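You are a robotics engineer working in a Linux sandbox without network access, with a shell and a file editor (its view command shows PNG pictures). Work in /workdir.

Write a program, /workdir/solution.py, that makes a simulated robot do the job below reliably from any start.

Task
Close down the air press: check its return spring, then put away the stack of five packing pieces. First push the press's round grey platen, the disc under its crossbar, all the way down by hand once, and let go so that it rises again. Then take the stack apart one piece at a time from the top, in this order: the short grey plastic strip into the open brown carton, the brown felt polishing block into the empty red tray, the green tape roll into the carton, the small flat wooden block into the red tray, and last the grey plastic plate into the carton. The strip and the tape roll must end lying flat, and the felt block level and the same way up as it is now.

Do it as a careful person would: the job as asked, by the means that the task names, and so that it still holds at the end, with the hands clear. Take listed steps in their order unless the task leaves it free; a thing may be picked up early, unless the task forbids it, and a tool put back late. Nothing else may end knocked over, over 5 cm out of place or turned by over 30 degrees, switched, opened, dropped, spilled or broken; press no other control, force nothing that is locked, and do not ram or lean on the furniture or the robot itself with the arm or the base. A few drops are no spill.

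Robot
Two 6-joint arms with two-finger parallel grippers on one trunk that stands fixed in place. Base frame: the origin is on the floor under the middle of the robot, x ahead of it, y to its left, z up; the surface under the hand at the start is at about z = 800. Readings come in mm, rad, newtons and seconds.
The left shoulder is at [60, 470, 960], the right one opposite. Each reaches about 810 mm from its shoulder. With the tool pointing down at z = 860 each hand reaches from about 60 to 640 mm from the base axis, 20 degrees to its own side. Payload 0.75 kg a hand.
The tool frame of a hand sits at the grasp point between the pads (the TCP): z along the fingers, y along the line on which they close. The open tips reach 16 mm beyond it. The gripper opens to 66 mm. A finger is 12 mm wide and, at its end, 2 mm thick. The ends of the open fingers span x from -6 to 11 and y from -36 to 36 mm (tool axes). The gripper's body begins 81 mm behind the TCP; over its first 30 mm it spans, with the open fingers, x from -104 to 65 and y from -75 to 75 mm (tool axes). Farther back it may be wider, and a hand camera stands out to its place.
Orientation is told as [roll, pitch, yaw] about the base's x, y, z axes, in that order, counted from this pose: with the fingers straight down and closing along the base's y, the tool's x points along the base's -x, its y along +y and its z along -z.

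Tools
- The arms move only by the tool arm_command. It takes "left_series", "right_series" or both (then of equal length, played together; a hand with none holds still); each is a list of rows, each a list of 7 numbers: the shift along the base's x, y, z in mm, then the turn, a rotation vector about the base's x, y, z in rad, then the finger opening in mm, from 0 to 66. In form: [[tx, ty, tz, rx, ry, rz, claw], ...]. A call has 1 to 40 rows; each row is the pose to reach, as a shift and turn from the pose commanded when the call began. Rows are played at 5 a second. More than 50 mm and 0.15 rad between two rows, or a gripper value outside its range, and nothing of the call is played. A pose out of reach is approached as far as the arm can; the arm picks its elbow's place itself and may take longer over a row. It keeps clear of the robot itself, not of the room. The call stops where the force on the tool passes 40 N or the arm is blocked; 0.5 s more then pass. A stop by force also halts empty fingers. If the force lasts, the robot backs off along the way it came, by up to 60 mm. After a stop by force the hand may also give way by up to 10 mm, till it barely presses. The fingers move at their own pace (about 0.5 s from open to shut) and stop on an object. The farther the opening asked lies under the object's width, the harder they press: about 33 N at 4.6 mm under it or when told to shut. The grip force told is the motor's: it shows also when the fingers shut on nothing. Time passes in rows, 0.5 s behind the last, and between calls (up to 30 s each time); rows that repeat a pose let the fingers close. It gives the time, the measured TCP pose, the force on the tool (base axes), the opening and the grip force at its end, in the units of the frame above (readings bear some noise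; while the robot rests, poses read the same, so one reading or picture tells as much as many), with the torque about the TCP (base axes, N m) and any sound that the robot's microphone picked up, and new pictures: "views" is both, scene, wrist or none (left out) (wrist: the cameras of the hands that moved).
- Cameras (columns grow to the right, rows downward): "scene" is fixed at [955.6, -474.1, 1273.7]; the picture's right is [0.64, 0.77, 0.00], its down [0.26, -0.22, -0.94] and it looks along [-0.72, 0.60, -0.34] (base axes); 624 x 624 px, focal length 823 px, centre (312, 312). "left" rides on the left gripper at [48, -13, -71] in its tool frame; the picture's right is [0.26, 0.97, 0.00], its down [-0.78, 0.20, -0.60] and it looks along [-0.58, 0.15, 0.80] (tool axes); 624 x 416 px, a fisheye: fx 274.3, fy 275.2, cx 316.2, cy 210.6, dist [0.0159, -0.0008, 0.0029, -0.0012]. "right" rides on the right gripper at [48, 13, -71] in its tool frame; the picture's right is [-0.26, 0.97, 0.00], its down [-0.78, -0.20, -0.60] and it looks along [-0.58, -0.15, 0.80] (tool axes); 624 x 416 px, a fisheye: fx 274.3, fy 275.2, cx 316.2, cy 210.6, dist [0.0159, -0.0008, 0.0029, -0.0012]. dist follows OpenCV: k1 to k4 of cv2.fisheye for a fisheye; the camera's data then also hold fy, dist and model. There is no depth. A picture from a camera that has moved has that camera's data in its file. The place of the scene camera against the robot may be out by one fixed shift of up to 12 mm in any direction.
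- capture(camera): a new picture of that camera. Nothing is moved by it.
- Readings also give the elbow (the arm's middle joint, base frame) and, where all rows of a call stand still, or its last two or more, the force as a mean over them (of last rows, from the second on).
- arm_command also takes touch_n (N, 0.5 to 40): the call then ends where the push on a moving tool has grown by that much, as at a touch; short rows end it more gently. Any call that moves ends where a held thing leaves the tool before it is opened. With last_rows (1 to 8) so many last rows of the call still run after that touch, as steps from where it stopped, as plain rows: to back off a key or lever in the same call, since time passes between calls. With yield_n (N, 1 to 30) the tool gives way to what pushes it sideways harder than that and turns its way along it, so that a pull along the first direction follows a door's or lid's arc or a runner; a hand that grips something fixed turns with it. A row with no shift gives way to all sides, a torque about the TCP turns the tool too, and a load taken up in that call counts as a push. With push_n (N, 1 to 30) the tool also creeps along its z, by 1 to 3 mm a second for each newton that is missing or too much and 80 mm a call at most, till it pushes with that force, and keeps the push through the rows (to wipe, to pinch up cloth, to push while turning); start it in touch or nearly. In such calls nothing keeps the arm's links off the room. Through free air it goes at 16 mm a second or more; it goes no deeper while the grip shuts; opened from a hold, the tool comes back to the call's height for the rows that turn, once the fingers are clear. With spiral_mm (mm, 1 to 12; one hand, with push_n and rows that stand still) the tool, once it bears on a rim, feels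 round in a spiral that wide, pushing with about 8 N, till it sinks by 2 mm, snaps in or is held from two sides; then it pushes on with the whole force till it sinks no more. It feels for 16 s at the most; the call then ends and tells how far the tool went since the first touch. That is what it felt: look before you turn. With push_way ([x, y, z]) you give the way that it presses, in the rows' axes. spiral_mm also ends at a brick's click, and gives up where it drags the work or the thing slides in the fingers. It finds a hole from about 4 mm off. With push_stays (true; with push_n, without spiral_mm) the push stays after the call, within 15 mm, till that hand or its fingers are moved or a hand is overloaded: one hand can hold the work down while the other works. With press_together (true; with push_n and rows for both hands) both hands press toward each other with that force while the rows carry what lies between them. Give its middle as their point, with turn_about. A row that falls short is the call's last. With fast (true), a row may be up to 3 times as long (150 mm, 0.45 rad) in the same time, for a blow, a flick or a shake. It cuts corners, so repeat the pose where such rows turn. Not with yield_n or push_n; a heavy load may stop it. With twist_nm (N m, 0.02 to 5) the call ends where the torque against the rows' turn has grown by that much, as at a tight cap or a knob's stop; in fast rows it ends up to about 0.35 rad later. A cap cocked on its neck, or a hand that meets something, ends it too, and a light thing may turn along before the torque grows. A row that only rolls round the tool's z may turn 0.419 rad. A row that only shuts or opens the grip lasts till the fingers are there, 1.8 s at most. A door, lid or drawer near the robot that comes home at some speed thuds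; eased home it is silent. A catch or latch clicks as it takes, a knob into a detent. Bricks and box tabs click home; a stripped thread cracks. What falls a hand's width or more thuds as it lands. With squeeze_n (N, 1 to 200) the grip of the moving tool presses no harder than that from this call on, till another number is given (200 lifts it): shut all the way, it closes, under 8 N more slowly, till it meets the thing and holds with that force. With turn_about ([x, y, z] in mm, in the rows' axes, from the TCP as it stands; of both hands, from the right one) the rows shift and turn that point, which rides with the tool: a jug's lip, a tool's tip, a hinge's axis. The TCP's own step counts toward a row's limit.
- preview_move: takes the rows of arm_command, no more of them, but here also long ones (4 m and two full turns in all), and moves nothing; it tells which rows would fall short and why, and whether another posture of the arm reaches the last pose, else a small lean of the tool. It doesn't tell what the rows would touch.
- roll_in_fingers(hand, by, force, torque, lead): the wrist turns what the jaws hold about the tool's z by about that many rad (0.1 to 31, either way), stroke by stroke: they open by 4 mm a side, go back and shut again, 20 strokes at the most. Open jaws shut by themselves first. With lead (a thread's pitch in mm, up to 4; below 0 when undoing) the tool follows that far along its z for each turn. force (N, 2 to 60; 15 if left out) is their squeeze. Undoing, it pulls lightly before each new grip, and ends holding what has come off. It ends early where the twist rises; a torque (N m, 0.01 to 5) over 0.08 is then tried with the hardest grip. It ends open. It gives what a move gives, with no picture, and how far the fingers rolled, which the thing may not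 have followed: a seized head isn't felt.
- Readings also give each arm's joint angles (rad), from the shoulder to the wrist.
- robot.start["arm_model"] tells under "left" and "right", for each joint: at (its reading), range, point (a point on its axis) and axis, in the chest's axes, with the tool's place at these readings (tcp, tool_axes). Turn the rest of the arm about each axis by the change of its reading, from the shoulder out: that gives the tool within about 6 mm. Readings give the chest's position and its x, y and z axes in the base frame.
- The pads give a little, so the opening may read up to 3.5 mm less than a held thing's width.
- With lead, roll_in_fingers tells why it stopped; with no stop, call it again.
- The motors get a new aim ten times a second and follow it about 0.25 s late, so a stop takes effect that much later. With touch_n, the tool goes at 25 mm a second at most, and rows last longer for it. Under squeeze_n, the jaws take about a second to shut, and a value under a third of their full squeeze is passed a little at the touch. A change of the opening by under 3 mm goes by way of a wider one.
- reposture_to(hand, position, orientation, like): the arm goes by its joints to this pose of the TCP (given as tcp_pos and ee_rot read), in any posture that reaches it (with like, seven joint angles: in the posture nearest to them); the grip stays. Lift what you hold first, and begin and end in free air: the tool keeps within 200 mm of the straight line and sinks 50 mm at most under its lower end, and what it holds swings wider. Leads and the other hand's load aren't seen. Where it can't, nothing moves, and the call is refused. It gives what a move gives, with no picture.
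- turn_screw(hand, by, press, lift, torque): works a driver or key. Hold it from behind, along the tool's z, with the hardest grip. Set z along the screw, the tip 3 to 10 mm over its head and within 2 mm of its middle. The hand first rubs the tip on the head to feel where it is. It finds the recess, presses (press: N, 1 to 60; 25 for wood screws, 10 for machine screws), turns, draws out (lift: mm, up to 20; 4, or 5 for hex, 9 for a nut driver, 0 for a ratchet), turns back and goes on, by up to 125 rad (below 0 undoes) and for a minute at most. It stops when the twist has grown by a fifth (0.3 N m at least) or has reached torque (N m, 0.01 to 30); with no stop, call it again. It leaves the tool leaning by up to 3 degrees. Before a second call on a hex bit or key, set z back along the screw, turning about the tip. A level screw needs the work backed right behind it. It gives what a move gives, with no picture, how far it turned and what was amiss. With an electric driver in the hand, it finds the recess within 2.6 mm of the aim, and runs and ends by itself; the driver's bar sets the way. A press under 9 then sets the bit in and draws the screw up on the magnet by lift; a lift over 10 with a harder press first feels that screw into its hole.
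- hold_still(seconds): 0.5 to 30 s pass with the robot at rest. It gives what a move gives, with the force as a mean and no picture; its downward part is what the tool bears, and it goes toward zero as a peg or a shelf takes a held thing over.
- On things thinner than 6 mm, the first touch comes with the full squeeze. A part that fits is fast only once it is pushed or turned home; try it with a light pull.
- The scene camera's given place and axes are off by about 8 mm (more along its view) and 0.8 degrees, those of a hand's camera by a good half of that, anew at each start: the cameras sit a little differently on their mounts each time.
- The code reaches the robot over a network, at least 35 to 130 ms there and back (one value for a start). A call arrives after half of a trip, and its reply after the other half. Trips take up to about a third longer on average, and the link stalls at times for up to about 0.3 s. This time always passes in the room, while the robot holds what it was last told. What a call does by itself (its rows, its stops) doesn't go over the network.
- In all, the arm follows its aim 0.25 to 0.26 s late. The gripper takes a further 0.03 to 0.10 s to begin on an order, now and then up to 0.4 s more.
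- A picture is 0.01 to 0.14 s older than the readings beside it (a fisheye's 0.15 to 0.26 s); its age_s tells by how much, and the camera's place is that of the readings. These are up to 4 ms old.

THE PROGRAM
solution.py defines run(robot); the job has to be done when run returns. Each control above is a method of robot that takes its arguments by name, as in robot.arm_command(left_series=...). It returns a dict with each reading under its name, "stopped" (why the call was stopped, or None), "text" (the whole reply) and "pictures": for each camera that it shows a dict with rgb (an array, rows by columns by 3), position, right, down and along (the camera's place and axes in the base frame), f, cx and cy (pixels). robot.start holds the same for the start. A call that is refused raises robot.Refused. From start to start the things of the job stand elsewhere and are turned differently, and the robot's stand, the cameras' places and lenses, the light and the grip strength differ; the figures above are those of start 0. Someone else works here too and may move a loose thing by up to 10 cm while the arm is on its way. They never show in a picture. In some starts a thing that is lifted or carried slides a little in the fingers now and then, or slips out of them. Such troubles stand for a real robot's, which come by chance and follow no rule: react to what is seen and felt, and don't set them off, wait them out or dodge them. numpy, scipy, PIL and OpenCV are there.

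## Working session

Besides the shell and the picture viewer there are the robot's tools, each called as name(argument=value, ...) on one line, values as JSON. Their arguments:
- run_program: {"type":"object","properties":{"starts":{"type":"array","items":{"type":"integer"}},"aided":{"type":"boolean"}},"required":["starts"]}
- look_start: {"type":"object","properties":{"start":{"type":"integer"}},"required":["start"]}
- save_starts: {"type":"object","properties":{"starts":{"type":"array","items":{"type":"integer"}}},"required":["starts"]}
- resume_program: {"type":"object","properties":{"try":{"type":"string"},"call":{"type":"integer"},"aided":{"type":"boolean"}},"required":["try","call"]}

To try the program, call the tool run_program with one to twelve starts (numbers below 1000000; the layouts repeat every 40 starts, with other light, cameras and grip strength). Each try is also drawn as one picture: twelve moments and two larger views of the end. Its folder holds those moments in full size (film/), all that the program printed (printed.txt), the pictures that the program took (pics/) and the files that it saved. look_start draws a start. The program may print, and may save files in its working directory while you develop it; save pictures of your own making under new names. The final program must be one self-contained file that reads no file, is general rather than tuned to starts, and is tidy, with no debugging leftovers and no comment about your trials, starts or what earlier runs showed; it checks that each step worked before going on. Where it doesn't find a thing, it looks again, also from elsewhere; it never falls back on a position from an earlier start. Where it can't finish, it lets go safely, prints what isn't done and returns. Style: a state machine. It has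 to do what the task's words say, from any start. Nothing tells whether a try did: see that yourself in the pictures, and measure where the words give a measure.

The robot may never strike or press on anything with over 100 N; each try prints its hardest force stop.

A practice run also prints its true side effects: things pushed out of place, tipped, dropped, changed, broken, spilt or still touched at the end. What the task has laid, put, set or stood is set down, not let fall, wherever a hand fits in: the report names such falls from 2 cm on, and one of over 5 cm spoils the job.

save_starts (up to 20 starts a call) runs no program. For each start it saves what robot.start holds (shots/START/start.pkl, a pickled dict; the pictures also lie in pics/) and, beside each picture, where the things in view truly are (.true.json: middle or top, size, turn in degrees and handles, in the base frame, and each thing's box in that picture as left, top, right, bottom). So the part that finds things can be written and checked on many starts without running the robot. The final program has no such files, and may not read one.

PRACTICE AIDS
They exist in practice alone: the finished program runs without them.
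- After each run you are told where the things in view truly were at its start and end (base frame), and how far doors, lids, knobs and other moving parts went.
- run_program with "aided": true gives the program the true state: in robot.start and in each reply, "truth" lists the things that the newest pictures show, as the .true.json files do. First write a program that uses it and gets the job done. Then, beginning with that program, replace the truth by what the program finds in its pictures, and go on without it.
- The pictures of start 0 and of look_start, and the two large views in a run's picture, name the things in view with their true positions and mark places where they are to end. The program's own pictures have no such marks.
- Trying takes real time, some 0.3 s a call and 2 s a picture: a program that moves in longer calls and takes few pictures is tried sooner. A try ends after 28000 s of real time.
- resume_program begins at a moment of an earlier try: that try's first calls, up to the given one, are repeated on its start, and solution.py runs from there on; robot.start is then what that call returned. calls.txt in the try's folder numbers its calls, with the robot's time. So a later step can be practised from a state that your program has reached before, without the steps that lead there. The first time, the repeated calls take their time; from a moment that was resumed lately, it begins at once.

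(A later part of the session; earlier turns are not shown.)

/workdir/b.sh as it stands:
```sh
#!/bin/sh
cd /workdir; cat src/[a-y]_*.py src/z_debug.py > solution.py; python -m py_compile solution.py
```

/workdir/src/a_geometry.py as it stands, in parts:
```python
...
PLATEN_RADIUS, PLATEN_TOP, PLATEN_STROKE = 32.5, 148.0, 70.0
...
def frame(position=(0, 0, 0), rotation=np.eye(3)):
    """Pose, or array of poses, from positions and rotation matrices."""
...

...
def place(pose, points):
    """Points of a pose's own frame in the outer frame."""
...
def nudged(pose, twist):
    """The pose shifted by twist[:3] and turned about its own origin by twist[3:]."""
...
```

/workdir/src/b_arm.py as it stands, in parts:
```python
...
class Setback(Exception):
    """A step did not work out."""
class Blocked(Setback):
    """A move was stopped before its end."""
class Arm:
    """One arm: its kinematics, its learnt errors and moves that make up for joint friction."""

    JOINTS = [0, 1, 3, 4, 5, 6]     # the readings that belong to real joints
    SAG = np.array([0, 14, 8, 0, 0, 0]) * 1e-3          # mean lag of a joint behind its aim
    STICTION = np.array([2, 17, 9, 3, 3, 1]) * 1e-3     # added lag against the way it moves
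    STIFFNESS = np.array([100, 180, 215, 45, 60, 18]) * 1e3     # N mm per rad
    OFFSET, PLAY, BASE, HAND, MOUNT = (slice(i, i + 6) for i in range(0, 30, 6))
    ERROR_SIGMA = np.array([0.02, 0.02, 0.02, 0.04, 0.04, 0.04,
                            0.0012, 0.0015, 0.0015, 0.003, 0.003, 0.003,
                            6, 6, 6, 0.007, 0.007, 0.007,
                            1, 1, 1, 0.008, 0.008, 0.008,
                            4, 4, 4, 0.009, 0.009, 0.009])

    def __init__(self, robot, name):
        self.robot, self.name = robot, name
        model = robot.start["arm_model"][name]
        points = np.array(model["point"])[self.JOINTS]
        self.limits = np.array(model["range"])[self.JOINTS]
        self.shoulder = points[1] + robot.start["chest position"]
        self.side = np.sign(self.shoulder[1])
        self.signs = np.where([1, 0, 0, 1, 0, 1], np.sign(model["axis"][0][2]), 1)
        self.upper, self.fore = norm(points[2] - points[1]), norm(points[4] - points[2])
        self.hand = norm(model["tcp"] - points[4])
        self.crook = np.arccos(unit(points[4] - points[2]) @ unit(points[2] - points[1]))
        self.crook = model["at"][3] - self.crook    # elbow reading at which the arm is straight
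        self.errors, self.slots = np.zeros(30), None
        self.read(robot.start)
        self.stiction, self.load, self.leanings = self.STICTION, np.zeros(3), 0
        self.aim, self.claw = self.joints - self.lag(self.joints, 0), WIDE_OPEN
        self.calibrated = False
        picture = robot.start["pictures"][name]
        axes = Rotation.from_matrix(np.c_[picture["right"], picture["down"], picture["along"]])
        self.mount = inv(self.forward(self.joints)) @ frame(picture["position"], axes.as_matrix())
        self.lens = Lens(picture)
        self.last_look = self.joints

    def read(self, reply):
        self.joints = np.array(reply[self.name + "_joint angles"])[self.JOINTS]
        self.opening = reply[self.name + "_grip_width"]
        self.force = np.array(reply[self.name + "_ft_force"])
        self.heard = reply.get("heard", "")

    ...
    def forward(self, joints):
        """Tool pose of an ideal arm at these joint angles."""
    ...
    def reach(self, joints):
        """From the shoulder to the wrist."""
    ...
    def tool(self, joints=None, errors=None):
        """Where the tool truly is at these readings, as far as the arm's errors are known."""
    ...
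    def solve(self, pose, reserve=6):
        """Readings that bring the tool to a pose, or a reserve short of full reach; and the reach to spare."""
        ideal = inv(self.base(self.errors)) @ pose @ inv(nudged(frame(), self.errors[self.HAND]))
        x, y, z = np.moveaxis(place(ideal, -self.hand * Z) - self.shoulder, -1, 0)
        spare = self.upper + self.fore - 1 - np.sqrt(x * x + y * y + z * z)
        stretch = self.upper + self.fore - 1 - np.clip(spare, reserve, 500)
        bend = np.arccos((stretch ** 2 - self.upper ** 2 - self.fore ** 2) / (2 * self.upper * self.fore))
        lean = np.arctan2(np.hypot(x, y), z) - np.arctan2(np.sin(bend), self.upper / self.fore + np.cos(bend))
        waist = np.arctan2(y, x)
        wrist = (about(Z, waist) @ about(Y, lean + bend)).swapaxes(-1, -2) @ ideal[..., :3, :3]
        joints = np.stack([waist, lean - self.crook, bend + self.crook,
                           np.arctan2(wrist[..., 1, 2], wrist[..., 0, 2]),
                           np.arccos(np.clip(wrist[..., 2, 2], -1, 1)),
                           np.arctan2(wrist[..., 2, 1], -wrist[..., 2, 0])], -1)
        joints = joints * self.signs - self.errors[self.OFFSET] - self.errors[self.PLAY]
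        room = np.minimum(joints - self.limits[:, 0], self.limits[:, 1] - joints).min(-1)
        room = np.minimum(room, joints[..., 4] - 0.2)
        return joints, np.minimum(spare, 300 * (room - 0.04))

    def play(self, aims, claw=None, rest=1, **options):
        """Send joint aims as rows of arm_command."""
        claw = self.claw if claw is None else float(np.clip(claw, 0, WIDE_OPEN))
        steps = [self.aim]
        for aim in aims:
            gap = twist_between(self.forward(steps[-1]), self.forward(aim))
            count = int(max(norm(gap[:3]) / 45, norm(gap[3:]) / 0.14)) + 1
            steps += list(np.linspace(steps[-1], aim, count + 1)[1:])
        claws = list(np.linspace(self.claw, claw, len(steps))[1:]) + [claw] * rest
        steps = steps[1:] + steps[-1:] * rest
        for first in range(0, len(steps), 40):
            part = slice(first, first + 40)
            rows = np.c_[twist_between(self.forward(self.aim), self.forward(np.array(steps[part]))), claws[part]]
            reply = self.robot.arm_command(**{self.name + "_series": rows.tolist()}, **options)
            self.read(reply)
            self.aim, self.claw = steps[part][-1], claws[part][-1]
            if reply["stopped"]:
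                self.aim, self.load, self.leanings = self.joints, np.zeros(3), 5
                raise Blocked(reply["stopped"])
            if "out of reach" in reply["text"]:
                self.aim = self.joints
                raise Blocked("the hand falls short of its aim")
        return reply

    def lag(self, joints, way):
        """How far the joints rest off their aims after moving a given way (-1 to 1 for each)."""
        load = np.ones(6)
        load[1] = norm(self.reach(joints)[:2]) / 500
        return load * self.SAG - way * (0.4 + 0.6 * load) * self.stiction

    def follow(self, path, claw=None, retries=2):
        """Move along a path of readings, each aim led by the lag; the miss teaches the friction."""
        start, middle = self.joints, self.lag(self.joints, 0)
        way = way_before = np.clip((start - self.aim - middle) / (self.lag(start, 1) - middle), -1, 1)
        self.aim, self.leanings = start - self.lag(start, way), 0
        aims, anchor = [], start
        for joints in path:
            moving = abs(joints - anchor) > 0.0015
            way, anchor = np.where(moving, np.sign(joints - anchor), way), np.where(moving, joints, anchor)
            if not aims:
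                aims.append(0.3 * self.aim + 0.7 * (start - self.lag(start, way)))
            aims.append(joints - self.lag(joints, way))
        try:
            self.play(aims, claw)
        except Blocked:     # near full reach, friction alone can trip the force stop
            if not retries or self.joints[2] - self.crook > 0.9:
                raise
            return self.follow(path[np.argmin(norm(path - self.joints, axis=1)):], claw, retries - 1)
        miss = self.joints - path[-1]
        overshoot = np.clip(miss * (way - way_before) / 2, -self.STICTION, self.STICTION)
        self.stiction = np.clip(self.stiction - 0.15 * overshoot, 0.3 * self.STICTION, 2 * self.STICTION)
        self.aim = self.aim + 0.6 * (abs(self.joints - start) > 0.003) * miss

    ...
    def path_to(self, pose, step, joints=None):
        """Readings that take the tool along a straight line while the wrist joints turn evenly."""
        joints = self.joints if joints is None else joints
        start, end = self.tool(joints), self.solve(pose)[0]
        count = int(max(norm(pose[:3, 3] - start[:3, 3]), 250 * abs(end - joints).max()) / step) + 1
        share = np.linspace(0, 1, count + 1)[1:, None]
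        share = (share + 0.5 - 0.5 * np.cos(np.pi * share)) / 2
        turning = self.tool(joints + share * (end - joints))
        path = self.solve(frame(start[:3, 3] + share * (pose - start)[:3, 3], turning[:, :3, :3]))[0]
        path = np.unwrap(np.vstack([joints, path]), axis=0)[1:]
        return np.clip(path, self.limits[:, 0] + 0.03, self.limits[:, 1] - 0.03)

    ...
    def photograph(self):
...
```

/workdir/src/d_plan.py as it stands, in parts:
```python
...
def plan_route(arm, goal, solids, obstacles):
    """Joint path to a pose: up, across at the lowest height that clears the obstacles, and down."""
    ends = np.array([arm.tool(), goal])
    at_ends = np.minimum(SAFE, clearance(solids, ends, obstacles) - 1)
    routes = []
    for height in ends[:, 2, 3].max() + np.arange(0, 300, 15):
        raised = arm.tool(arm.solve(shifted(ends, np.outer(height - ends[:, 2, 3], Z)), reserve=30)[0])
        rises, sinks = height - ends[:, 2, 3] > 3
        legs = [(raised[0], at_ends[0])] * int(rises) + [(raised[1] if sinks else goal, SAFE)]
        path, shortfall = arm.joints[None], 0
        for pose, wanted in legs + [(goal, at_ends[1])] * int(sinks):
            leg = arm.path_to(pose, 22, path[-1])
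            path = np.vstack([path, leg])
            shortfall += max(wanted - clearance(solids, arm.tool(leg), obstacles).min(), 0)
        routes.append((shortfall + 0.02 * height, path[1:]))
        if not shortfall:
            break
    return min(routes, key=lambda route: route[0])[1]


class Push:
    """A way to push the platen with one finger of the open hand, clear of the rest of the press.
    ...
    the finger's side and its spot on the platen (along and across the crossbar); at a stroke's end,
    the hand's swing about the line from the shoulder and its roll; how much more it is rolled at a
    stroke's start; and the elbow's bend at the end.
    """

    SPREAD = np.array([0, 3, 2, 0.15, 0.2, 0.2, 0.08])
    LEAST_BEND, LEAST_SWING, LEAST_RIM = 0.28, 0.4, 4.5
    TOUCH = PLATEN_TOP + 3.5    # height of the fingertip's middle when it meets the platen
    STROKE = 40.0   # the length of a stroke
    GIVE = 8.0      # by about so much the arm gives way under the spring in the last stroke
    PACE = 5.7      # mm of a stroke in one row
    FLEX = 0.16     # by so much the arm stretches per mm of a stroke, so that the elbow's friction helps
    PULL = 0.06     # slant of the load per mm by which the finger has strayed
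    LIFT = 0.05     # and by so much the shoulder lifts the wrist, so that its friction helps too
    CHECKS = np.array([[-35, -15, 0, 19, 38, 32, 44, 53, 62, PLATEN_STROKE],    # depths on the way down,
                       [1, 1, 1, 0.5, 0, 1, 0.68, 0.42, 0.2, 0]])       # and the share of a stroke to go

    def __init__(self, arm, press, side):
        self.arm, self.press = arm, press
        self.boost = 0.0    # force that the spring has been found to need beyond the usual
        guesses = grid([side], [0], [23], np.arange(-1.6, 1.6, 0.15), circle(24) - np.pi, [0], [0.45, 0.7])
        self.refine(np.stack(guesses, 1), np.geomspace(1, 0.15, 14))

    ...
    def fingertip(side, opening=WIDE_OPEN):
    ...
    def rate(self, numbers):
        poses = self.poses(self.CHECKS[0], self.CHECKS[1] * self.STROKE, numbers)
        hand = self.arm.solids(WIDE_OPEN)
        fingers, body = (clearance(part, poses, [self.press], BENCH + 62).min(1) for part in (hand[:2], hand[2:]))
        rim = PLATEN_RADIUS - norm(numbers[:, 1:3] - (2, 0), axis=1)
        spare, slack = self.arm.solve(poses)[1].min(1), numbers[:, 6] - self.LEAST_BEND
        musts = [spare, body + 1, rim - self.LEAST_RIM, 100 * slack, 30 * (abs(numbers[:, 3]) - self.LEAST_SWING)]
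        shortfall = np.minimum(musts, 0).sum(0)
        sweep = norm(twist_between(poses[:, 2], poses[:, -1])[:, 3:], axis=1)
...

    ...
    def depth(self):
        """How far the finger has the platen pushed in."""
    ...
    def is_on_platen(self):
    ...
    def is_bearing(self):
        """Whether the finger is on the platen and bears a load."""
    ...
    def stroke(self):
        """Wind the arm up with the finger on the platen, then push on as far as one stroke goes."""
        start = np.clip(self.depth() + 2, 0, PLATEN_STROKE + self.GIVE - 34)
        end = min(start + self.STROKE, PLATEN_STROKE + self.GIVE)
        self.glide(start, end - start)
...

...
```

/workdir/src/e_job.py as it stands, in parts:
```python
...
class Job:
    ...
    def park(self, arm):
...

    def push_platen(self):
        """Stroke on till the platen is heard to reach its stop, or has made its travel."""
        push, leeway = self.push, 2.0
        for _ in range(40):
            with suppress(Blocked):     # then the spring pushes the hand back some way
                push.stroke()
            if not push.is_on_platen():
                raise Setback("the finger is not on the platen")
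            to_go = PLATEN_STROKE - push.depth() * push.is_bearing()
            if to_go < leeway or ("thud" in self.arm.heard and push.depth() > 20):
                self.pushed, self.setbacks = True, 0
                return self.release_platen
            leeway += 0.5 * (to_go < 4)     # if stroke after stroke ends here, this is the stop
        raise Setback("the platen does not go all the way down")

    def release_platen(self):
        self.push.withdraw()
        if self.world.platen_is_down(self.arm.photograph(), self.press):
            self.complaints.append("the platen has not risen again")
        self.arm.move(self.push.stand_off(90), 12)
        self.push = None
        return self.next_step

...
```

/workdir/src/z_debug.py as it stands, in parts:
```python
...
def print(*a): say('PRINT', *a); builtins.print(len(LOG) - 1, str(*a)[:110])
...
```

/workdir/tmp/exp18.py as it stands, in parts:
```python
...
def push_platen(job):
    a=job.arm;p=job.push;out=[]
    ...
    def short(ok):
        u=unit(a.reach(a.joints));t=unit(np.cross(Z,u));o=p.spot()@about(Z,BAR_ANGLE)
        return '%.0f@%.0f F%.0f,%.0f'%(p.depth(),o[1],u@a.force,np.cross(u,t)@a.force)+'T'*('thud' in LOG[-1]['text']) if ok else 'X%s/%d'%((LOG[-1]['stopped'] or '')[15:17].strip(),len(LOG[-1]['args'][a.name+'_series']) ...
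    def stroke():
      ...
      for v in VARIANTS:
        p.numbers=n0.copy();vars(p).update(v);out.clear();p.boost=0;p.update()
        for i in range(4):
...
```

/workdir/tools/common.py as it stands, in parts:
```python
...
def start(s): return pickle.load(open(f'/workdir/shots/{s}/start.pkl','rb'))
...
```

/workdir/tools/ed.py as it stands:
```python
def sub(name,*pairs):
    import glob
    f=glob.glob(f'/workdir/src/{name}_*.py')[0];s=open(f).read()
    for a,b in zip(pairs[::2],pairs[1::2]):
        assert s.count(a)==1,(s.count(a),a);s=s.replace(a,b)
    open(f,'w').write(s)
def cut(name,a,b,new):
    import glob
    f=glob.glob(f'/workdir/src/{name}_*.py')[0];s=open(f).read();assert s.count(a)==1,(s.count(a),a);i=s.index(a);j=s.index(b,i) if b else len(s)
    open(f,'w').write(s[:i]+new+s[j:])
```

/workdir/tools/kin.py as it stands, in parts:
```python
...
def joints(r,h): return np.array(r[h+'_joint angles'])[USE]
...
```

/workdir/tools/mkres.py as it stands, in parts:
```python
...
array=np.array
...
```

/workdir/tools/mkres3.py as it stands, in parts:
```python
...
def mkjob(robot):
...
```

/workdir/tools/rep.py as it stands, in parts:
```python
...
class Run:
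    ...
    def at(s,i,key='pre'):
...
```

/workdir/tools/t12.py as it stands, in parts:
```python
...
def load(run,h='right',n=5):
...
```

```bash
cd /workdir; cat > tmp/g1.py <<'E'
exec(open('/workdir/tools/rep.py').read().split("if __name__")[0])
for s,c,hand in ((180,32,'right'),(186,32,'right'),(179,34,'right'),(203,45,'right'),(184,32,'right'),(164,35,'right')):
    R=Run(f'053_start{s}');i=max(p for p in R.pics if p<c);job,w,v=R.at(i,'post');a=v.arm
    o=[]
    for k in range(c-3,c+1):
        a.read(R.L[k]);o.append(Push.TOUCH-place(inv(job.press.pose)@a.tool(),Push.fingertip(-1.,a.opening))[2])
    print(s,np.array(o))
E
python tmp/g1.py; cat notes.txt | head -5; ls runs/053_start180; head -c 1500 runs/053_start180/calls.txt; grep -n "^ *3[0-3]" runs/053_start180/calls.txt | cut -c1-300
```

```text
180 [-0.4 35.4 34.3 61.4]
186 [-1.7 37.8 38.5 63.1]
179 [39.3 34.4 30.9 61.9]
203 [-2.4 33.8 33.3 58.7]
184 [-1.9 28.7 28.1 68.3]
164 [27.9 53.3 67.3 86.8]
calls.txt
film
film.png
log.pkl
notes.txt
pics
printed.txt
snap.pkl
solution.py
1 4.8 s arm_command
2 7.2 s arm_command
3 8.2 s arm_command
4 11.7 s arm_command
5 12.7 s arm_command
6 15.9 s arm_command
7 16.9 s arm_command
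8 24.1 s arm_command
9 25.1 s arm_command
10 28.4 s arm_command
11 29.3 s arm_command
12 44.6 s arm_command
13 49.6 s arm_command
14 50.6 s arm_command
15 54.0 s arm_command
16 55.0 s arm_command
17 58.0 s arm_command
18 59.0 s arm_command
19 66.3 s arm_command
20 67.3 s arm_command
21 70.5 s arm_command
22 71.5 s arm_command
23 105.8 s arm_command
24 112.4 s arm_command
25 113.4 s arm_command
26 117.7 s arm_command
27 118.7 s arm_command
28 122.4 s arm_command
29 123.6 s arm_command
30 125.8 s arm_command
31 127.8 s arm_command
32 130.1 s arm_command
33 132.9 s arm_command
34 134.5 s arm_command
35 135.5 s arm_command
36 138.2 s arm_command
37 146.4 s arm_command
38 147.3 s arm_command
39 149.5 s arm_command
40 150.5 s arm_command
41 152.5 s arm_command
42 153.7 s arm_command
43 154.9 s arm_command
44 157.1 s arm_command
45 158.9 s arm_command
46 159.9 s arm_command
47 163.6 s arm_command
48 164.6 s arm_command
49 166.0 s arm_command
50 167.8 s arm_command
51 169.0 s arm_command
52 170.2 s arm_command
53 172.2 s arm_command
54 173.2 s arm_command
55 174.8 s arm_command
56 177.0 s arm_command
57 179.6 s arm_command
58 180.6 s arm_command
59 191.2 s arm_command
60 192.2 s arm_command
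61 194.1 s arm_command
62 195.3 s arm_command
63 196.3 s arm_command
64 198.5 s arm_command
65 199.7 s arm_command
66 202.0 s arm_command
67 203.8 s arm_c30:30 125.8 s arm_command
31:31 127.8 s arm_command
32:32 130.1 s arm_command
33:33 132.9 s arm_command
```

```bash
cd /workdir; python - <<'E'
import pickle,numpy as np
np.set_printoptions(precision=3,suppress=True,linewidth=200)
for s,cs,h in ((160,range(39,49),'left'),(161,range(34,43),'left')):
    L=pickle.load(open(f'runs/053_start{s}/log.pkl','rb'))
    if s==160: print(L[0]['arm_model'][h]['range'])
    for k in cs:
        r=L[k];print(k,r['time'],r[h+'_tcp_pos'],r[h+'_joint angles'],r[h+'_ft_force'],np.array(r['args'][h+'_series'][-1]))
        x=[l for l in r['text'].split('\n') if 'reach' in l or 'block' in l]
        if x: print('    ',x[0][:330])
E
```

```text
[[-3.05433, 3.05433], [-1.81514, 1.22173], [0.0, 0.0], [0.03491, 3.10669], [-3.05433, 3.05433], [-1.8326, 2.19911], [-3.05433, 3.05433]]
39 137.7 [625.3, -2.2, 1011.9] [0.822, 0.895, 0.0, 1.016, -2.215, 0.62, 0.737] [2.2, -0.9, -8.8] [ 0.  0.  0.  0.  0.  0. 66.]
40 141.0 [540.1, 32.1, 1010.7] [0.911, 0.641, 0.0, 1.527, -2.327, 0.874, 0.939] [13.7, -15.7, -6.5] [-85.07   34.145 -18.216   0.017  -0.002   0.014  66.   ]
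41 151.2 [367.6, -19.4, 1036.9] [0.972, 0.997, 0.0, 0.017, 0.117, 1.929, 2.496] [-5.8, 7.4, -4.9] [-174.601  -47.23     3.291    2.071   -0.735   -1.745   38.174]
42 153.8 [361.8, -23.0, 1035.5] [0.946, 1.004, 0.0, 0.019, 0.239, 1.927, 2.587] [-3.2, 2.6, 3.9] [ -1.139  -8.693 -93.616  -0.038   0.116   0.053  34.   ]
43 155.3 [362.0, -23.0, 1035.1] [0.944, 1.004, 0.0, 0.021, 0.239, 1.927, 2.587] [-4.4, 6.3, -4.1] [ 0.  0.  0.  0.  0.  0. 34.]
     stopped in row 2 (left hand): the arm was blocked; the commanded pose is now the measured one
44 156.8 [362.0, -23.1, 1035.0] [0.944, 1.004, 0.0, 0.021, 0.239, 1.925, 2.587] [-4.0, 6.0, -2.8] [ 0.   0.   0.   0.   0.   0.  43.1]
45 157.8 [362.9, -23.6, 1029.3] [0.944, 1.004, 0.0, 0.044, 0.236, 1.916, 2.587] [3.9, -6.1, -5.8] [-5.151  7.403 18.283 -0.023 -0.015  0.008 43.1  ]
     left hand out of reach, approached as far as the arm can: row 2 (row 2: joint 3 at its end (1 is at the shoulder); short by 4.0 mm and 0.017 rad)
46 158.8 [361.6, -21.7, 1052.3] [0.944, 0.946, 0.0, 0.08, 0.234, 1.897, 2.583] [-9.6, 13.7, -15.8] [-6.223  8.254 24.693 -0.033 -0.022  0.004 43.1  ]
     left hand out of reach, approached as far as the arm can: row 2 (row 2: joint 3 at its end (1 is at the shoulder); short by 6.0 mm and 0.017 rad)
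47 159.9 [359.1, -17.9, 1071.4] [0.944, 0.934, 0.0, 0.037, 0.236, 1.92, 2.587] [8.0, -11.5, 6.2] [-4.242  5.333  1.438 -0.005 -0.     0.005 43.1  ]
     left hand out of reach, approached as far as the arm can: row 2 (row 2: joint 3 at its end (1 is at the shoulder); short by 10.0 mm and 0.017 rad)
48 161.3 [359.3, -17.8, 1071.9] [0.944, 0.934, 0.0, 0.033, 0.234, 1.922, 2.587] [-4.1, 6.8, -6.5] [ 0.   0.   0.   0.   0.   0.  51.9]
34 129.6 [626.0, -64.1, 927.1] [0.822, 1.119, 0.0, 0.672, -1.524, 0.26, 0.377] [-4.5, -2.2, 27.8] [ 15.705  19.335 -65.68   -0.093   0.431   0.029  66.   ]
35 131.3 [618.7, -69.9, 931.6] [0.86, 1.15, 0.0, 0.677, -1.936, 0.393, 0.555] [-4.4, 3.8, 4.7] [-24.292 -34.092  39.585   0.119  -0.377  -0.073  66.   ]
36 132.9 [615.7, -68.4, 933.3] [0.857, 1.15, 0.0, 0.742, -2.286, 0.464, 0.845] [2.9, -4.1, 20.6] [ -5.671   8.259 -66.289   0.077  -0.044  -0.02   66.   ]
37 133.9 [617.1, -67.8, 925.8] [0.853, 1.15, 0.0, 0.738, -2.218, 0.429, 0.826] [14.6, -16.6, 20.5] [ 20.532  30.591 -66.039  -0.105   0.397   0.06   66.   ]
     left hand out of reach, approached as far as the arm can: row 2 (row 2: joint 2 at its end (1 is at the shoulder); short by 12.0 mm and 0.035 rad)
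38 134.7 [616.8, -67.6, 925.0] [0.853, 1.15, 0.0, 0.742, -2.225, 0.429, 0.827] [19.7, -23.0, 22.0] [  0.772   1.655 -48.745   0.098   0.005   0.004  66.   ]
     left hand out of reach, approached as far as the arm can: row 1 (row 1: joint 2 at its end (1 is at the shoulder); short by 23.0 mm and 0.035 rad)
39 135.4 [616.5, -67.0, 921.2] [0.853, 1.15, 0.0, 0.749, -2.225, 0.428, 0.827] [20.4, -23.5, 18.8] [  3.236   2.265 -46.098   0.09    0.007   0.009  66.   ]
     left hand out of reach, approached as far as the arm can: row 1 (row 1: joint 2 at its end (1 is at the shoulder); short by 24.0 mm and 0.035 rad)
40 136.4 [616.0, -66.8, 925.2] [0.853, 1.141, 0.0, 0.759, -2.25, 0.435, 0.84] [-9.1, 7.7, 5.5] [  3.325   2.553 -43.643   0.084   0.001   0.01   66.   ]
     left hand out of reach, approached as far as the arm can: row 1 (row 1: joint 2 at its end (1 is at the shoulder); short by 24.0 mm and 0.035 rad)
41 137.5 [615.3, -69.0, 935.2] [0.859, 1.141, 0.0, 0.742, -2.251, 0.454, 0.792] [-24.5, 21.1, 11.9] [  0.371   8.368 -58.792   0.082   0.017   0.017  66.   ]
42 138.7 [615.4, -68.4, 937.7] [0.859, 1.143, 0.0, 0.742, -2.279, 0.471, 0.836] [-13.7, 10.8, 24.9] [  2.746  12.266 -66.146   0.06    0.053   0.015  66.   ]
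```

View /workdir/runs/053_start160/film.png

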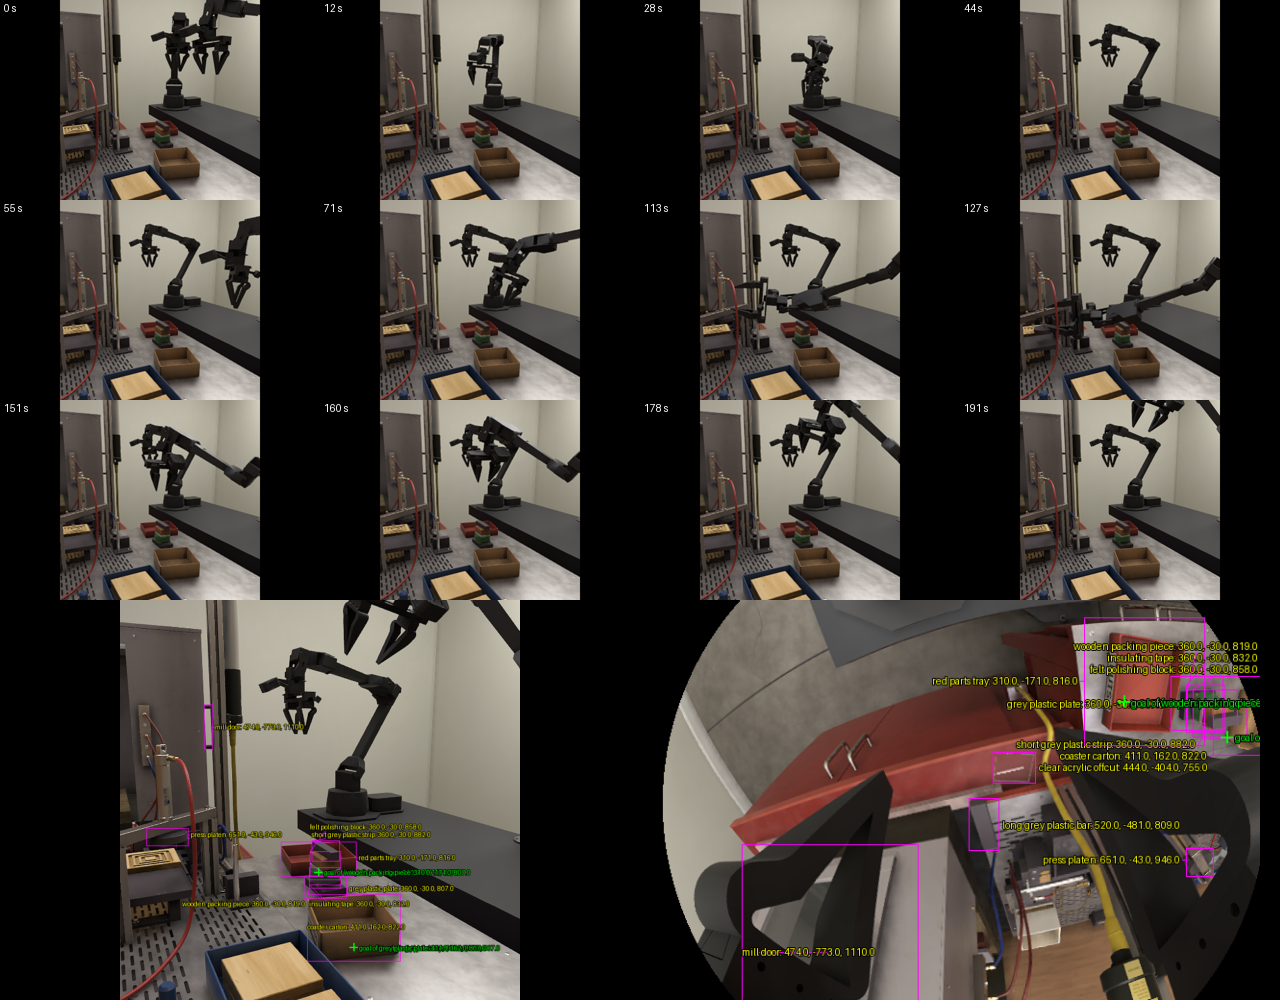

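```bash
cd /workdir; cat > tmp/g2.py <<'E'
exec(open('/workdir/tools/rep.py').read().split("if __name__")[0])
np.set_printoptions(precision=2)
R=Run('053_start160');job,w,v=R.at(27,'post');a=v.arm
print('crook',a.crook,[round(R.L[k]['left_joint angles'][1],2) for k in range(29,38)])
a.read(R.L[40]);P0=a.forward(a.joints-a.lag(a.joints,0))
rows=np.array(R.L[41]['args']['left_series'])
e=a.errors.copy();a.errors=a.errors*0
J,s=a.solve(nudged(P0,rows[:,:6]),reserve=0)
for j,r,x in list(zip(J,rows,s))[::2]: print(j,r[:3].round(),'%.1f'%(a.upper+a.fore-norm(a.reach(j))))
E
python tmp/g2.py
```

```text
Traceback (most recent call last):
  File "/workdir/tmp/g2.py", line 3, in <module>
    R=Run('053_start160');job,w,v=R.at(27,'post');a=v.arm
                                  ~~~~^^^^^^^^^^^
  File "<string>", line 10, in at
KeyError: (27, 'post')
```

```bash
cd /workdir; sed -i "s/R.at(27,'post')/R.at(39,'pre')/" tmp/g2.py; python tmp/g2.py
```

```text
crook 0.19567602313000543 [0.93, 0.93, 0.94, 0.97, 0.97, 0.98, 0.98, 0.97, 0.93]
[ 0.91  0.65  1.5  -2.32  0.87  0.94] [ 2. -2. -8.] 125.2
[ 0.95  0.67  1.47 -2.19  0.93  0.99] [ -5.  -5. -13.] 118.2
[ 1.    0.69  1.41 -2.03  0.99  1.05] [-14.  -7. -14.] 108.7
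[ 1.04  0.71  1.33 -1.84  1.06  1.13] [-26. -10. -15.] 95.3
[ 1.08  0.73  1.25 -1.7   1.12  1.2 ] [-36. -13. -16.] 82.8
[ 1.1   0.75  1.19 -1.6   1.16  1.25] [-43. -15. -16.] 73.8
[ 1.12  0.76  1.13 -1.49  1.21  1.31] [-51. -17. -17.] 64.5
[ 1.13  0.78  1.06 -1.39  1.25  1.36] [-58. -20. -17.] 55.1
[ 1.14  0.79  0.98 -1.29  1.3   1.42] [-66. -22. -17.] 46.1
[ 1.15  0.81  0.9  -1.19  1.35  1.49] [-74. -25. -17.] 37.7
[ 1.15  0.82  0.83 -1.09  1.4   1.56] [-83. -27. -17.] 30.1
[ 1.15  0.83  0.76 -1.    1.44  1.63] [-90. -29. -17.] 23.6
[ 1.15  0.84  0.69 -0.9   1.49  1.71] [-98. -31. -17.] 18.3
[ 1.14  0.84  0.63 -0.8   1.52  1.79] [-106.  -33.  -17.] 14.4
[ 1.13  0.82  0.59 -0.71  1.55  1.87] [-114.  -35.   -6.] 11.9
[ 1.12  0.79  0.57 -0.61  1.57  1.96] [-122.  -36.    6.] 10.6
[ 1.09  0.77  0.59 -0.47  1.58  2.09] [-135.  -37.    0.] 11.5
[ 1.06  0.72  0.64 -0.28  1.55  2.24] [-148.  -41.    1.] 14.7
[ 1.02  0.67  0.71 -0.11  1.5   2.36] [-160.  -44.    2.] 20.0
[0.99 0.62 0.78 0.04 1.45 2.43] [-170.  -46.    3.] 25.8
```

```bash
cd /workdir; cat tools/mkres3.py; python - <<'E'
import pickle,numpy as np
np.set_printoptions(precision=2,suppress=True,linewidth=200)
for s,cs,h in ((179,range(106,122),'right'),):
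    L=pickle.load(open(f'runs/053_start{s}/log.pkl','rb'))
    for k in cs:
        r=L[k];print(k,r['time'],r[h+'_tcp_pos'],r[h+'_joint angles'],r[h+'_ft_force'],len(r['args'][h+'_series']),(r['stopped'] or '')[:18])
E
sed -n '/^10[5-9] /,/^122/p' runs/053_start179/notes.txt | grep -v STOP| cut -c1-160
```

```text
# mkres3.py RUN CALL exp.py : state from the last snapshot at or before CALL
import sys,pickle,subprocess,numpy as np
run,call,f=sys.argv[1:4]
S=pickle.load(open(f'/workdir/runs/{run}/snap.pkl','rb'));n=S[max(k for k in S if k[0]<=int(call) and k[1]=='post')]
L=lambda x:[L(y) for y in x] if isinstance(x,list) else x.tolist() if hasattr(x,'tolist') else x
open('/workdir/tmp/_e.py','w').write(f'''ST={ {k:L(v) for k,v in n.items()}!r}
def mkjob(robot):
    now=robot.start;robot.start=S0;job=Job(robot);robot.start=now;w=job.world;w.cov=np.array(ST['cov'])
    for a,e,c,l in zip(w.arms,ST['errors'],ST['cast'],ST['last']):
        a.errors=np.array(e);a.lens.cast=np.float32(c);a.last_look=np.array(l);a.read(now);a.calibrated=True;a.aim=a.joints-a.lag(a.joints,0);a.claw=min(a.opening,66)
    for t,p,h in zip(w.things,ST['poses'],ST['holders']): t.pose=None if p is None else np.array(p);t.holder=next((a for a in w.arms if a.name==h),None)
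    job.steps=job.steps[5-ST['steps']:];return job
'''+open(f).read())
subprocess.run(['python','/workdir/tools/mkres.py',run,'/workdir/tmp/_e.py'])
106 282.6 [473.3, 20.9, 896.4] [0.763, 1.007, 0.0, 0.543, 0.365, 1.323, 2.164] [-2.2, -2.6, -8.7] 10 
107 283.6 [473.3, 21.0, 897.2] [0.763, 1.005, 0.0, 0.543, 0.365, 1.323, 2.164] [1.3, 0.7, -7.3] 2 
108 285.7 [473.2, 19.7, 899.6] [0.763, 0.997, 0.0, 0.553, 0.36, 1.321, 2.142] [-4.0, -4.9, 0.3] 40 stopped in row 3 (
109 287.3 [474.6, 16.6, 909.9] [0.761, 0.953, 0.0, 0.606, 0.356, 1.293, 2.025] [-24.4, -23.1, -3.7] 40 stopped in row 6 (
110 288.9 [474.0, 11.7, 908.0] [0.759, 0.937, 0.0, 0.635, 0.34, 1.292, 1.902] [-24.9, -23.8, -4.1] 40 stopped in row 6 (
111 290.9 [474.3, 11.8, 908.8] [0.759, 0.937, 0.0, 0.632, 0.34, 1.292, 1.902] [-7.2, -5.5, -2.8] 3 
112 292.7 [475.3, 13.3, 939.3] [0.759, 0.958, 0.0, 0.492, 0.333, 1.396, 1.939] [-25.3, -24.4, -6.2] 6 
113 295.0 [475.1, 9.3, 949.5] [0.759, 0.927, 0.0, 0.517, 0.319, 1.398, 1.824] [-25.6, -23.4, -6.1] 40 stopped in row 6 (
114 296.6 [475.7, 7.5, 948.9] [0.757, 0.902, 0.0, 0.567, 0.319, 1.365, 1.749] [-24.9, -24.6, -6.3] 40 stopped in row 6 (
115 298.1 [475.1, 4.5, 941.5] [0.757, 0.894, 0.0, 0.606, 0.311, 1.347, 1.698] [1.0, 0.3, 2.0] 40 stopped in row 5 (
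116 300.1 [475.5, 4.3, 939.1] [0.757, 0.894, 0.0, 0.614, 0.311, 1.34, 1.696] [16.9, 14.6, 5.6] 3 
117 301.2 [476.2, 5.5, 946.1] [0.757, 0.899, 0.0, 0.581, 0.311, 1.36, 1.7] [-26.4, -25.7, -5.9] 3 
118 303.4 [477.0, 4.5, 953.5] [0.757, 0.887, 0.0, 0.579, 0.305, 1.363, 1.66] [9.0, 7.9, 5.5] 40 stopped in row 4 (
119 304.9 [475.8, 0.1, 955.1] [0.756, 0.857, 0.0, 0.63, 0.297, 1.344, 1.588] [-25.6, -24.9, -6.3] 40 stopped in row 5 (
120 313.6 [454.6, -155.1, 950.5] [0.705, 0.45, 0.0, 1.307, -0.082, 1.255, -1.967] [17.4, 15.3, 1.3] 40 
121 316.6 [450.7, -174.9, 878.5] [0.695, 0.485, 0.0, 1.503, -0.134, 1.045, -2.367] [-2.0, -0.2, 3.9] 12 
107  look ca:431/449 st:27/81 ta:241/241 wo:94/96 pl:117/127
107  laid [499.6  15.6 814.4] y-6 t1 cont [498.9 -10.5 822.4] y-36 t0 off [2.6 0.7 2.2 0.6 1.1 0.3] gaps [4.5 3.9] t284
107 PLAN wooden block right w43 m9.2 [ 455.9 -186.6  832.8] y179 t9
110 PRINT Setback in 'reach': stopped in row 6 (right hand): the force on the tool passed its limit at 40 N (the readings are from after the stop); the commande
112 survey red t[ 380.3 -325.2  816. ] y-169 t0; carto[498.9 -10.5 822.4] y-36 t0; strip[515.2 -26.2 811.8] y-152 t1; press[ 757.8 -206.8  800. ] y-1 t0 t293
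112 PLAN wooden block right w43 m9.2 [ 455.9 -186.6  832.8] y179 t9
115 PRINT Setback in 'reach': stopped in row 5 (right hand): the force on the tool passed its limit at 40 N (the readings are from after the stop); the commande
117 survey red t[ 380.3 -325.2  816. ] y-169 t0; carto[498.9 -10.5 822.4] y-36 t0; strip[515.2 -26.2 811.8] y-152 t1; press[ 757.8 -206.8  800. ] y-1 t0 t301
117 PLAN wooden block right w43 m9.2 [ 455.9 -186.6  832.8] y179 t9
122  look re:120/155 ca:107/116 st:127/142 fe:72/124 ta:138/158 wo:340/356 pl:368/389
```

```bash
cd /workdir; cat > tmp/e.py <<'E'
from ed import *
sub('b','''        path = self.solve(frame(start[:3, 3] + share * (pose - start)[:3, 3], turning[:, :3, :3]))[0]
''','''        reserve = np.interp(share[:, 0], (0, 1), self.span - norm(self.reach(np.array([joints, end])), axis=1))
        path = self.solve(frame(start[:3, 3] + share * (pose - start)[:3, 3], turning[:, :3, :3]),
                          np.minimum(reserve, self.AT_EASE))[0]
''',
'''        self.hand = norm(model["tcp"] - points[4])
''','''        self.span, self.hand = self.upper + self.fore - 1, norm(model["tcp"] - points[4])
''',
'spare = self.upper + self.fore - 1 - np.sqrt','spare = self.span - np.sqrt',
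'stretch = self.upper + self.fore - 1 - np.clip','stretch = self.span - np.clip',
'''    OFFSET, PLAY, BASE''','''    AT_EASE = 35.0      # so far short of full reach, the arm moves freely
    OFFSET, PLAY, BASE''',
'retries=2):','retries=4):',
'''            self.aim, self.claw = steps[part][-1], claws[part][-1]
''','''            self.aim, self.claw = steps[part][-1], claws[part][-1]
            if self.joints[2] < self.crook - 0.05:
                self.right_elbow()
                raise Blocked("the elbow has bent the wrong way")
''',
'''    def lag(self, joints, way):''','''    def right_elbow(self):
        """Bring the elbow back above the line from the shoulder to the wrist."""
        self.read(self.robot.reposture_to(hand=self.name, position=self.position, orientation=self.orientation,
                                          like=np.insert(self.solve(self.tool())[0], 2, 0).tolist()))
        self.aim = self.joints

    def lag(self, joints, way):''',
'''        self.opening = reply[self.name + "_grip_width"]
''','''        self.position, self.orientation = reply[self.name + "_tcp_pos"], reply[self.name + "_ee_rot"]
        self.opening = reply[self.name + "_grip_width"]
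''')
sub('d','''Z)), reserve=30)[0])
        rises, sinks = height - ends[:, 2, 3] > 3
''','''Z)), Arm.AT_EASE)[0])
        rises, sinks = norm((raised - ends)[:, :3, 3], axis=1) > 3
''',
'''        spare, slack = self.arm.solve(poses)[1].min(1), numbers[:, 6] - self.LEAST_BEND
        musts = [spare, body + 1, rim - self.LEAST_RIM, 100 * slack, 30 * (abs(numbers[:, 3]) - self.LEAST_SWING)]
''','''        (joints, spare), slack = self.arm.solve(poses), numbers[:, 6] - self.LEAST_BEND
        musts = [spare.min(1), 300 * (self.arm.limits[1, 1] - self.LEAD - joints[:, -1, 1]), body + 1,
                 rim - self.LEAST_RIM, 100 * slack, 30 * (abs(numbers[:, 3]) - self.LEAST_SWING)]
''',
'''    STROKE = 40.0   # the length of a stroke
''','''    STROKE, SHORTEST = 40.0, 24.0   # the length of a stroke, at the most and at the least
    LEAD = 0.12     # under the load, the shoulder's aim is so far ahead of it
''',
'''        self.boost = 0.0    # force''','''        self.goal = PLATEN_STROKE + self.GIVE   # the depth that the last stroke aims at
        self.boost = 0.0    # force''',
'''PLATEN_STROKE + self.GIVE - 34)''','''self.goal - self.SHORTEST)''',
'''self.STROKE, PLATEN_STROKE + self.GIVE)''','''self.STROKE, self.goal)''')
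cut('e','    def push_platen(self):','    def release_platen','''    def push_platen(self):
        """Stroke on till the finger holds the platen down on its stop."""
        push, leeway = self.push, 2.0
        for _ in range(40):
            try:
                push.stroke()
            except Blocked:     # the spring has pushed the hand back; after a thud, it had pressed too hard
                push.goal -= 1.5 * ("thud" in self.arm.heard)
            else:
                to_go = PLATEN_STROKE - push.depth()
                leeway += 2 * ("thud" in self.arm.heard)
                if to_go < leeway and push.is_bearing():
                    self.pushed, self.setbacks = True, 0
                    return self.release_platen
                leeway += 0.5 * (to_go < 4)     # if stroke after stroke ends here, this is the stop
                push.goal = min(push.goal + 1, PLATEN_STROKE + push.GIVE)
            if not push.is_on_platen():
                raise Setback("the finger is not on the platen")
        raise Setback("the platen does not go all the way down")

''')
E
PYTHONPATH=tools python tmp/e.py; ./b.sh; python tools/t9.py; sed -i "s/p.boost=0;/p.boost=0;p.goal=70+p.GIVE;/; s/+'g'\*('fast' not in LOG\[-1\]\['args'\])//" tmp/exp18.py; cat tools/mkres.py
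```

```text
l (651, -43) 7.7 [ 1.  1. 23.] [  25. -143.  -25.   43.] tilt [91. 73.] 6.8:0-4@6 6.9:1-5@9 7.0:0-0@8 9.6:1-6@4
l (651, -43) 7.8 [-1.  7. 23.] [ 27.  40. -27.  44.] tilt [94. 77.] 7.1:1-0@8 7.5:1-4@6 7.6:0-5@4 8.5:0-4@1
l (651, -93) -15.2 [ 1. -3. 33.] [  22. -150.  -21.   30.] tilt [93. 72.] 7.0:1-5@9 7.5:1-6@4 7.8:0-12@4 14.9:4-12@9
l (651, -93) -5.0 [-1. -0. 30.] [ 23.  15. -38.  33.] tilt [97. 78.] 1.9:0-6@3 2.0:0-5@3 2.2:1-12@4 5.5:2-6@3
r (651, -93) 2.6 [ 1.  9. 25.] [ -33. -160.   12.   24.] tilt [62. 41.] 5.3:4-5@8 5.5:5-5@9 5.6:4-0@9 5.9:1-0@9
r (651, -93) 3.6 [ -1. -10.  24.] [-34.  25.  10.  29.] tilt [62. 41.] 5.8:0-0@9 6.1:4-5@8 6.1:9-5@9 6.4:6-6@9
r (651, -143) 7.0 [ 1.  2. 22.] [ -34. -156.   10.   36.] tilt [59. 38.] 7.7:1-0@9 10.0:4-5@9 10.1:5-5@9 10.2:1-4@1
r (651, -143) 4.4 [-1. -5. 23.] [-34.  23.  14.  42.] tilt [61. 41.] 5.7:7-10@4 5.7:9-5@9 6.2:6-6@4 6.9:0-0@9
r (701, -143) 1.6 [ 1. 10. 26.] [ -28. -162.   24.   22.] tilt [65. 42.] 4.2:4-5@8 4.4:5-5@9 4.5:4-0@9 5.0:1-0@9
r (701, -143) 3.0 [-1. -8. 25.] [-30.  18.  17.  27.] tilt [63. 42.] 5.7:0-0@9 5.7:4-5@9 5.7:6-6@9 5.8:9-5@9
r (701, -93) -7.9 [  1. -13.  24.] [ -27. -138.    1.   17.] tilt [66. 45.] -2.5:7-0@5 -2.5:7-1@5 -2.5:7-2@5 -2.5:7-3@5
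r (701, -93) -4.6 [-1. -1. 28.] [-27.  24.  17.  19.] tilt [69. 48.] -1.5:4-0@9 -1.3:4-5@8 -0.4:0-0@9 1.1:4-1@9
r (751, -193) -1.4 [  1. -16.  22.] [ -24. -155.   15.   18.] tilt [64. 41.] 0.9:4-5@8 1.5:4-0@9 2.0:1-0@9 2.2:4-1@9
r (751, -193) 1.0 [-1. -5. 26.] [-24.  12.  29.  21.] tilt [67. 44.] 3.7:4-5@9 3.7:9-5@9 4.3:4-0@9 4.4:0-0@9
import sys,pickle,glob,numpy as np
run,f=sys.argv[1:3]
S=pickle.load(open(f'/workdir/runs/{run}/log.pkl','rb'))[0]
S={k:v for k,v in S.items() if k not in('text','truth')}
S['pictures']={c:{k:(np.asarray(v).tolist()) for k,v in p.items() if k!='rgb'} for c,p in S['pictures'].items()}
src=''.join(open(f).read() for f in sorted(glob.glob('/workdir/src/[a-e]_*.py')))
src+=f'''
array=np.array
S0={S!r}
for p in S0['pictures'].values(): p['rgb']=np.zeros((416,624,3),'u1')
def mkarm(robot,h='right'):
    now=robot.start;robot.start=S0;a=Arm(robot,h);robot.start=now;a.read(now);return a
def info(a):
    P=a.forward(a.joints);u=unit(place(P,-a.hand*Z)-a.shoulder);t=unit(np.cross(Z,u))
    return 'q',(a.joints*1e3).round().astype(int),P[:3,3],'Fr,t,p',np.array([u,t,np.cross(u,t)])@a.force,'|%.0f|'%norm(a.force)
'''+open(f).read()+open('/workdir/src/z_debug.py').read()
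open('/workdir/solution.py','w').write(src)
```

```bash
cd /workdir; sed -i 's/right_elbow/raise_elbow/' src/b_arm.py; cat > tmp/exp21.py <<'E'
def run(robot):
    job=mkjob(robot);job.pushed=True;a=job.arm=job.arms[1];a.aim=a.joints
    try: a.photograph()
    except Setback as e: print(str(e))
    print(str((a.joints*100,a.position,a.force)))
    job.park(a);print(str((a.joints*100,a.position,a.force)))
E
python tools/mkres3.py 053_start160 44 tmp/exp21.py
```

```text
(no output)
```

resume_program(try="053_start160", call=44)

```text
start 160: the program ran to its end; ended at 171 s after 12 calls; force stops 3, the hardest at 42 N; side effects: none; picture: runs/054_start160/film.png
truly, at the start (base frame, mm): press platen middle [651.0, -43.0, 946.0], slid to -0.0 (shut 0.0, open 70.0); short grey plastic strip middle [360.0, -30.0, 882.0], turned -90.0 degrees; coaster carton middle [411.0, 162.0, 822.0], turned 75.0 degrees; felt polishing block middle [360.0, -30.0, 858.0], turned -90.0 degrees; red parts tray middle [310.0, -171.0, 816.0], turned -10.0 degrees; insulating tape middle [360.0, -30.0, 832.0], turned -90.0 degrees; wooden packing piece middle [360.0, -30.0, 819.0], turned -90.0 degrees; grey plastic plate middle [360.0, -30.0, 807.0], turned -90.0 degrees; clamp pad middle [527.0, -134.0, 830.0], slid to -0.0 (shut 0.0, open 30.0); pine blank middle [572.0, 247.0, 834.0], turned -88.0 degrees; pine blank middle [571.0, 247.0, 822.0], turned -88.0 degrees; pine blank middle [572.0, 247.0, 810.0], turned -90.0 degrees; fittings drawer middle [356.0, 43.0, 675.0], slid to 0.0 (shut 0.0, open 340.0)
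truly, at the end (base frame, mm): press platen middle [651.0, -43.0, 946.0], slid to -0.0 (shut 0.0, open 70.0); short grey plastic strip middle [360.0, -30.0, 882.0], turned -90.0 degrees; coaster carton middle [411.0, 162.0, 822.0], turned 75.0 degrees; felt polishing block middle [360.0, -30.0, 858.0], turned -90.0 degrees; red parts tray middle [310.0, -171.0, 816.0], turned -10.0 degrees; insulating tape middle [360.0, -30.0, 832.0], turned -90.0 degrees; wooden packing piece middle [360.0, -30.0, 819.0], turned -90.0 degrees; grey plastic plate middle [360.0, -30.0, 807.0], turned -90.0 degrees; clamp pad middle [527.0, -134.0, 830.0], slid to -0.0 (shut 0.0, open 30.0); fittings drawer middle [356.0, 43.0, 675.0], slid to 0.0 (shut 0.0, open 340.0); grooved pine coaster middle [669.0, -165.0, 864.0], turned -90.0 degrees; pine blank middle [572.0, 247.0, 834.0], turned -88.0 degrees; pine blank middle [571.0, 247.0, 822.0], turned -88.0 degrees; pine blank middle [572.0, 247.0, 810.0], turned -90.0 degrees; black suction head middle [653.0, -295.0, 885.0], turned -90.0 degrees; mill door middle [474.0, -773.0, 1110.0], turned to 0.0 degrees (shut 0.0, open 110.0)
truly, parts that move: press platen slides from 0 (shut) to 70 (open) mm: -0 at the start, -0 to 70 on the way, -0 at the end; clamp pad slides from 0 (shut) to 30 (open) mm: -0 at the start, -0 to -0 on the way, -0 at the end; fittings drawer slides from 0 (shut) to 340 (open) mm: 0 at the start, 0 to 0 on the way, 0 at the end; transfer pusher slides from 0 (shut) to 122 (open) mm: -0 at the start, -0 to -0 on the way, -0 at the end; mill door turns from 0 (shut) to 110 (open) degrees: 0 at the start, 0 to 0 on the way, 0 at the end
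ine 424, in follow
    self.play(aims, claw)
    ~~~~~~~~~^^^^^^^^^^^^
  File "solution.py", line 390, in play
    raise Blocked("the elbow has bent the wrong way")
<run_path>.Blocked: the elbow has bent the wrong way

During handling of the above exception, another exception occurred:

Traceback (most recent call last):
  File "solution.py", line 424, in follow
    self.play(aims, claw)
    ~~~~~~~~~^^^^^^^^^^^^
  File "solution.py", line 390, in play
    raise Blocked("the elbow has bent the wrong way")
<run_path>.Blocked: the elbow has bent the wrong way

During handling of the above exception, another exception occurred:

Traceback (most recent call last):
  File "solution.py", line 424, in follow
    self.play(aims, claw)
    ~~~~~~~~~^^^^^^^^^^^^
  File "solution.py", line 390, in play
    raise Blocked("the elbow has bent the wrong way")
<run_path>.Blocked: the elbow has bent the wrong way

During handling of the above exception, another exception occurred:

Traceback (most recent call last):
  File "solution.py", line 1652, in run
    try: real_run(Spy(robot))
         ~~~~~~~~^^^^^^^^^^^^
  File "solution.py", line 1597, in run
    job.park(a);print(str((a.joints*100,a.position,a.force)))
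    ~~~~~~~~^^^
  File "solution.py", line 1335, in park
    self.travel(pose, arm=arm)
    ~~~~~~~~~~~^^^^^^^^^^^^^^^
  File "solution.py", line 1327, in travel
    arm.follow(plan_route(arm, pose, solids, self.world.standing()), claw)
    ~~~~~~~~~~^^^^^^^^^^^^^^^^^^^^^^^^^^^^^^^^^^^^^^^^^^^^^^^^^^^^^^^^^^^^
  File "solution.py", line 428, in follow
    return self.follow(path[np.argmin(norm(path - self.joints, axis=1)):], claw, retries - 1)
           ~~~~~~~~~~~^^^^^^^^^^^^^^^^^^^^^^^^^^^^^^^^^^^^^^^^^^^^^^^^^^^^^^^^^^^^^^^^^^^^^^^
  File "solution.py", line 428, in follow
    return self.follow(path[np.argmin(norm(path - self.joints, axis=1)):], claw, retries - 1)
           ~~~~~~~~~~~^^^^^^^^^^^^^^^^^^^^^^^^^^^^^^^^^^^^^^^^^^^^^^^^^^^^^^^^^^^^^^^^^^^^^^^
  File "solution.py", line 428, in follow
    return self.follow(path[np.argmin(norm(path - self.joints, axis=1)):], claw, retries - 1)
           ~~~~~~~~~~~^^^^^^^^^^^^^^^^^^^^^^^^^^^^^^^^^^^^^^^^^^^^^^^^^^^^^^^^^^^^^^^^^^^^^^^
  File "solution.py", line 424, in follow
    self.play(aims, claw)
    ~~~~~~~~~^^^^^^^^^^^^
  File "solution.py", line 390, in play
    raise Blocked("the elbow has bent the wrong way")
<run_path>.Blocked: the elbow has bent the wrong way
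```

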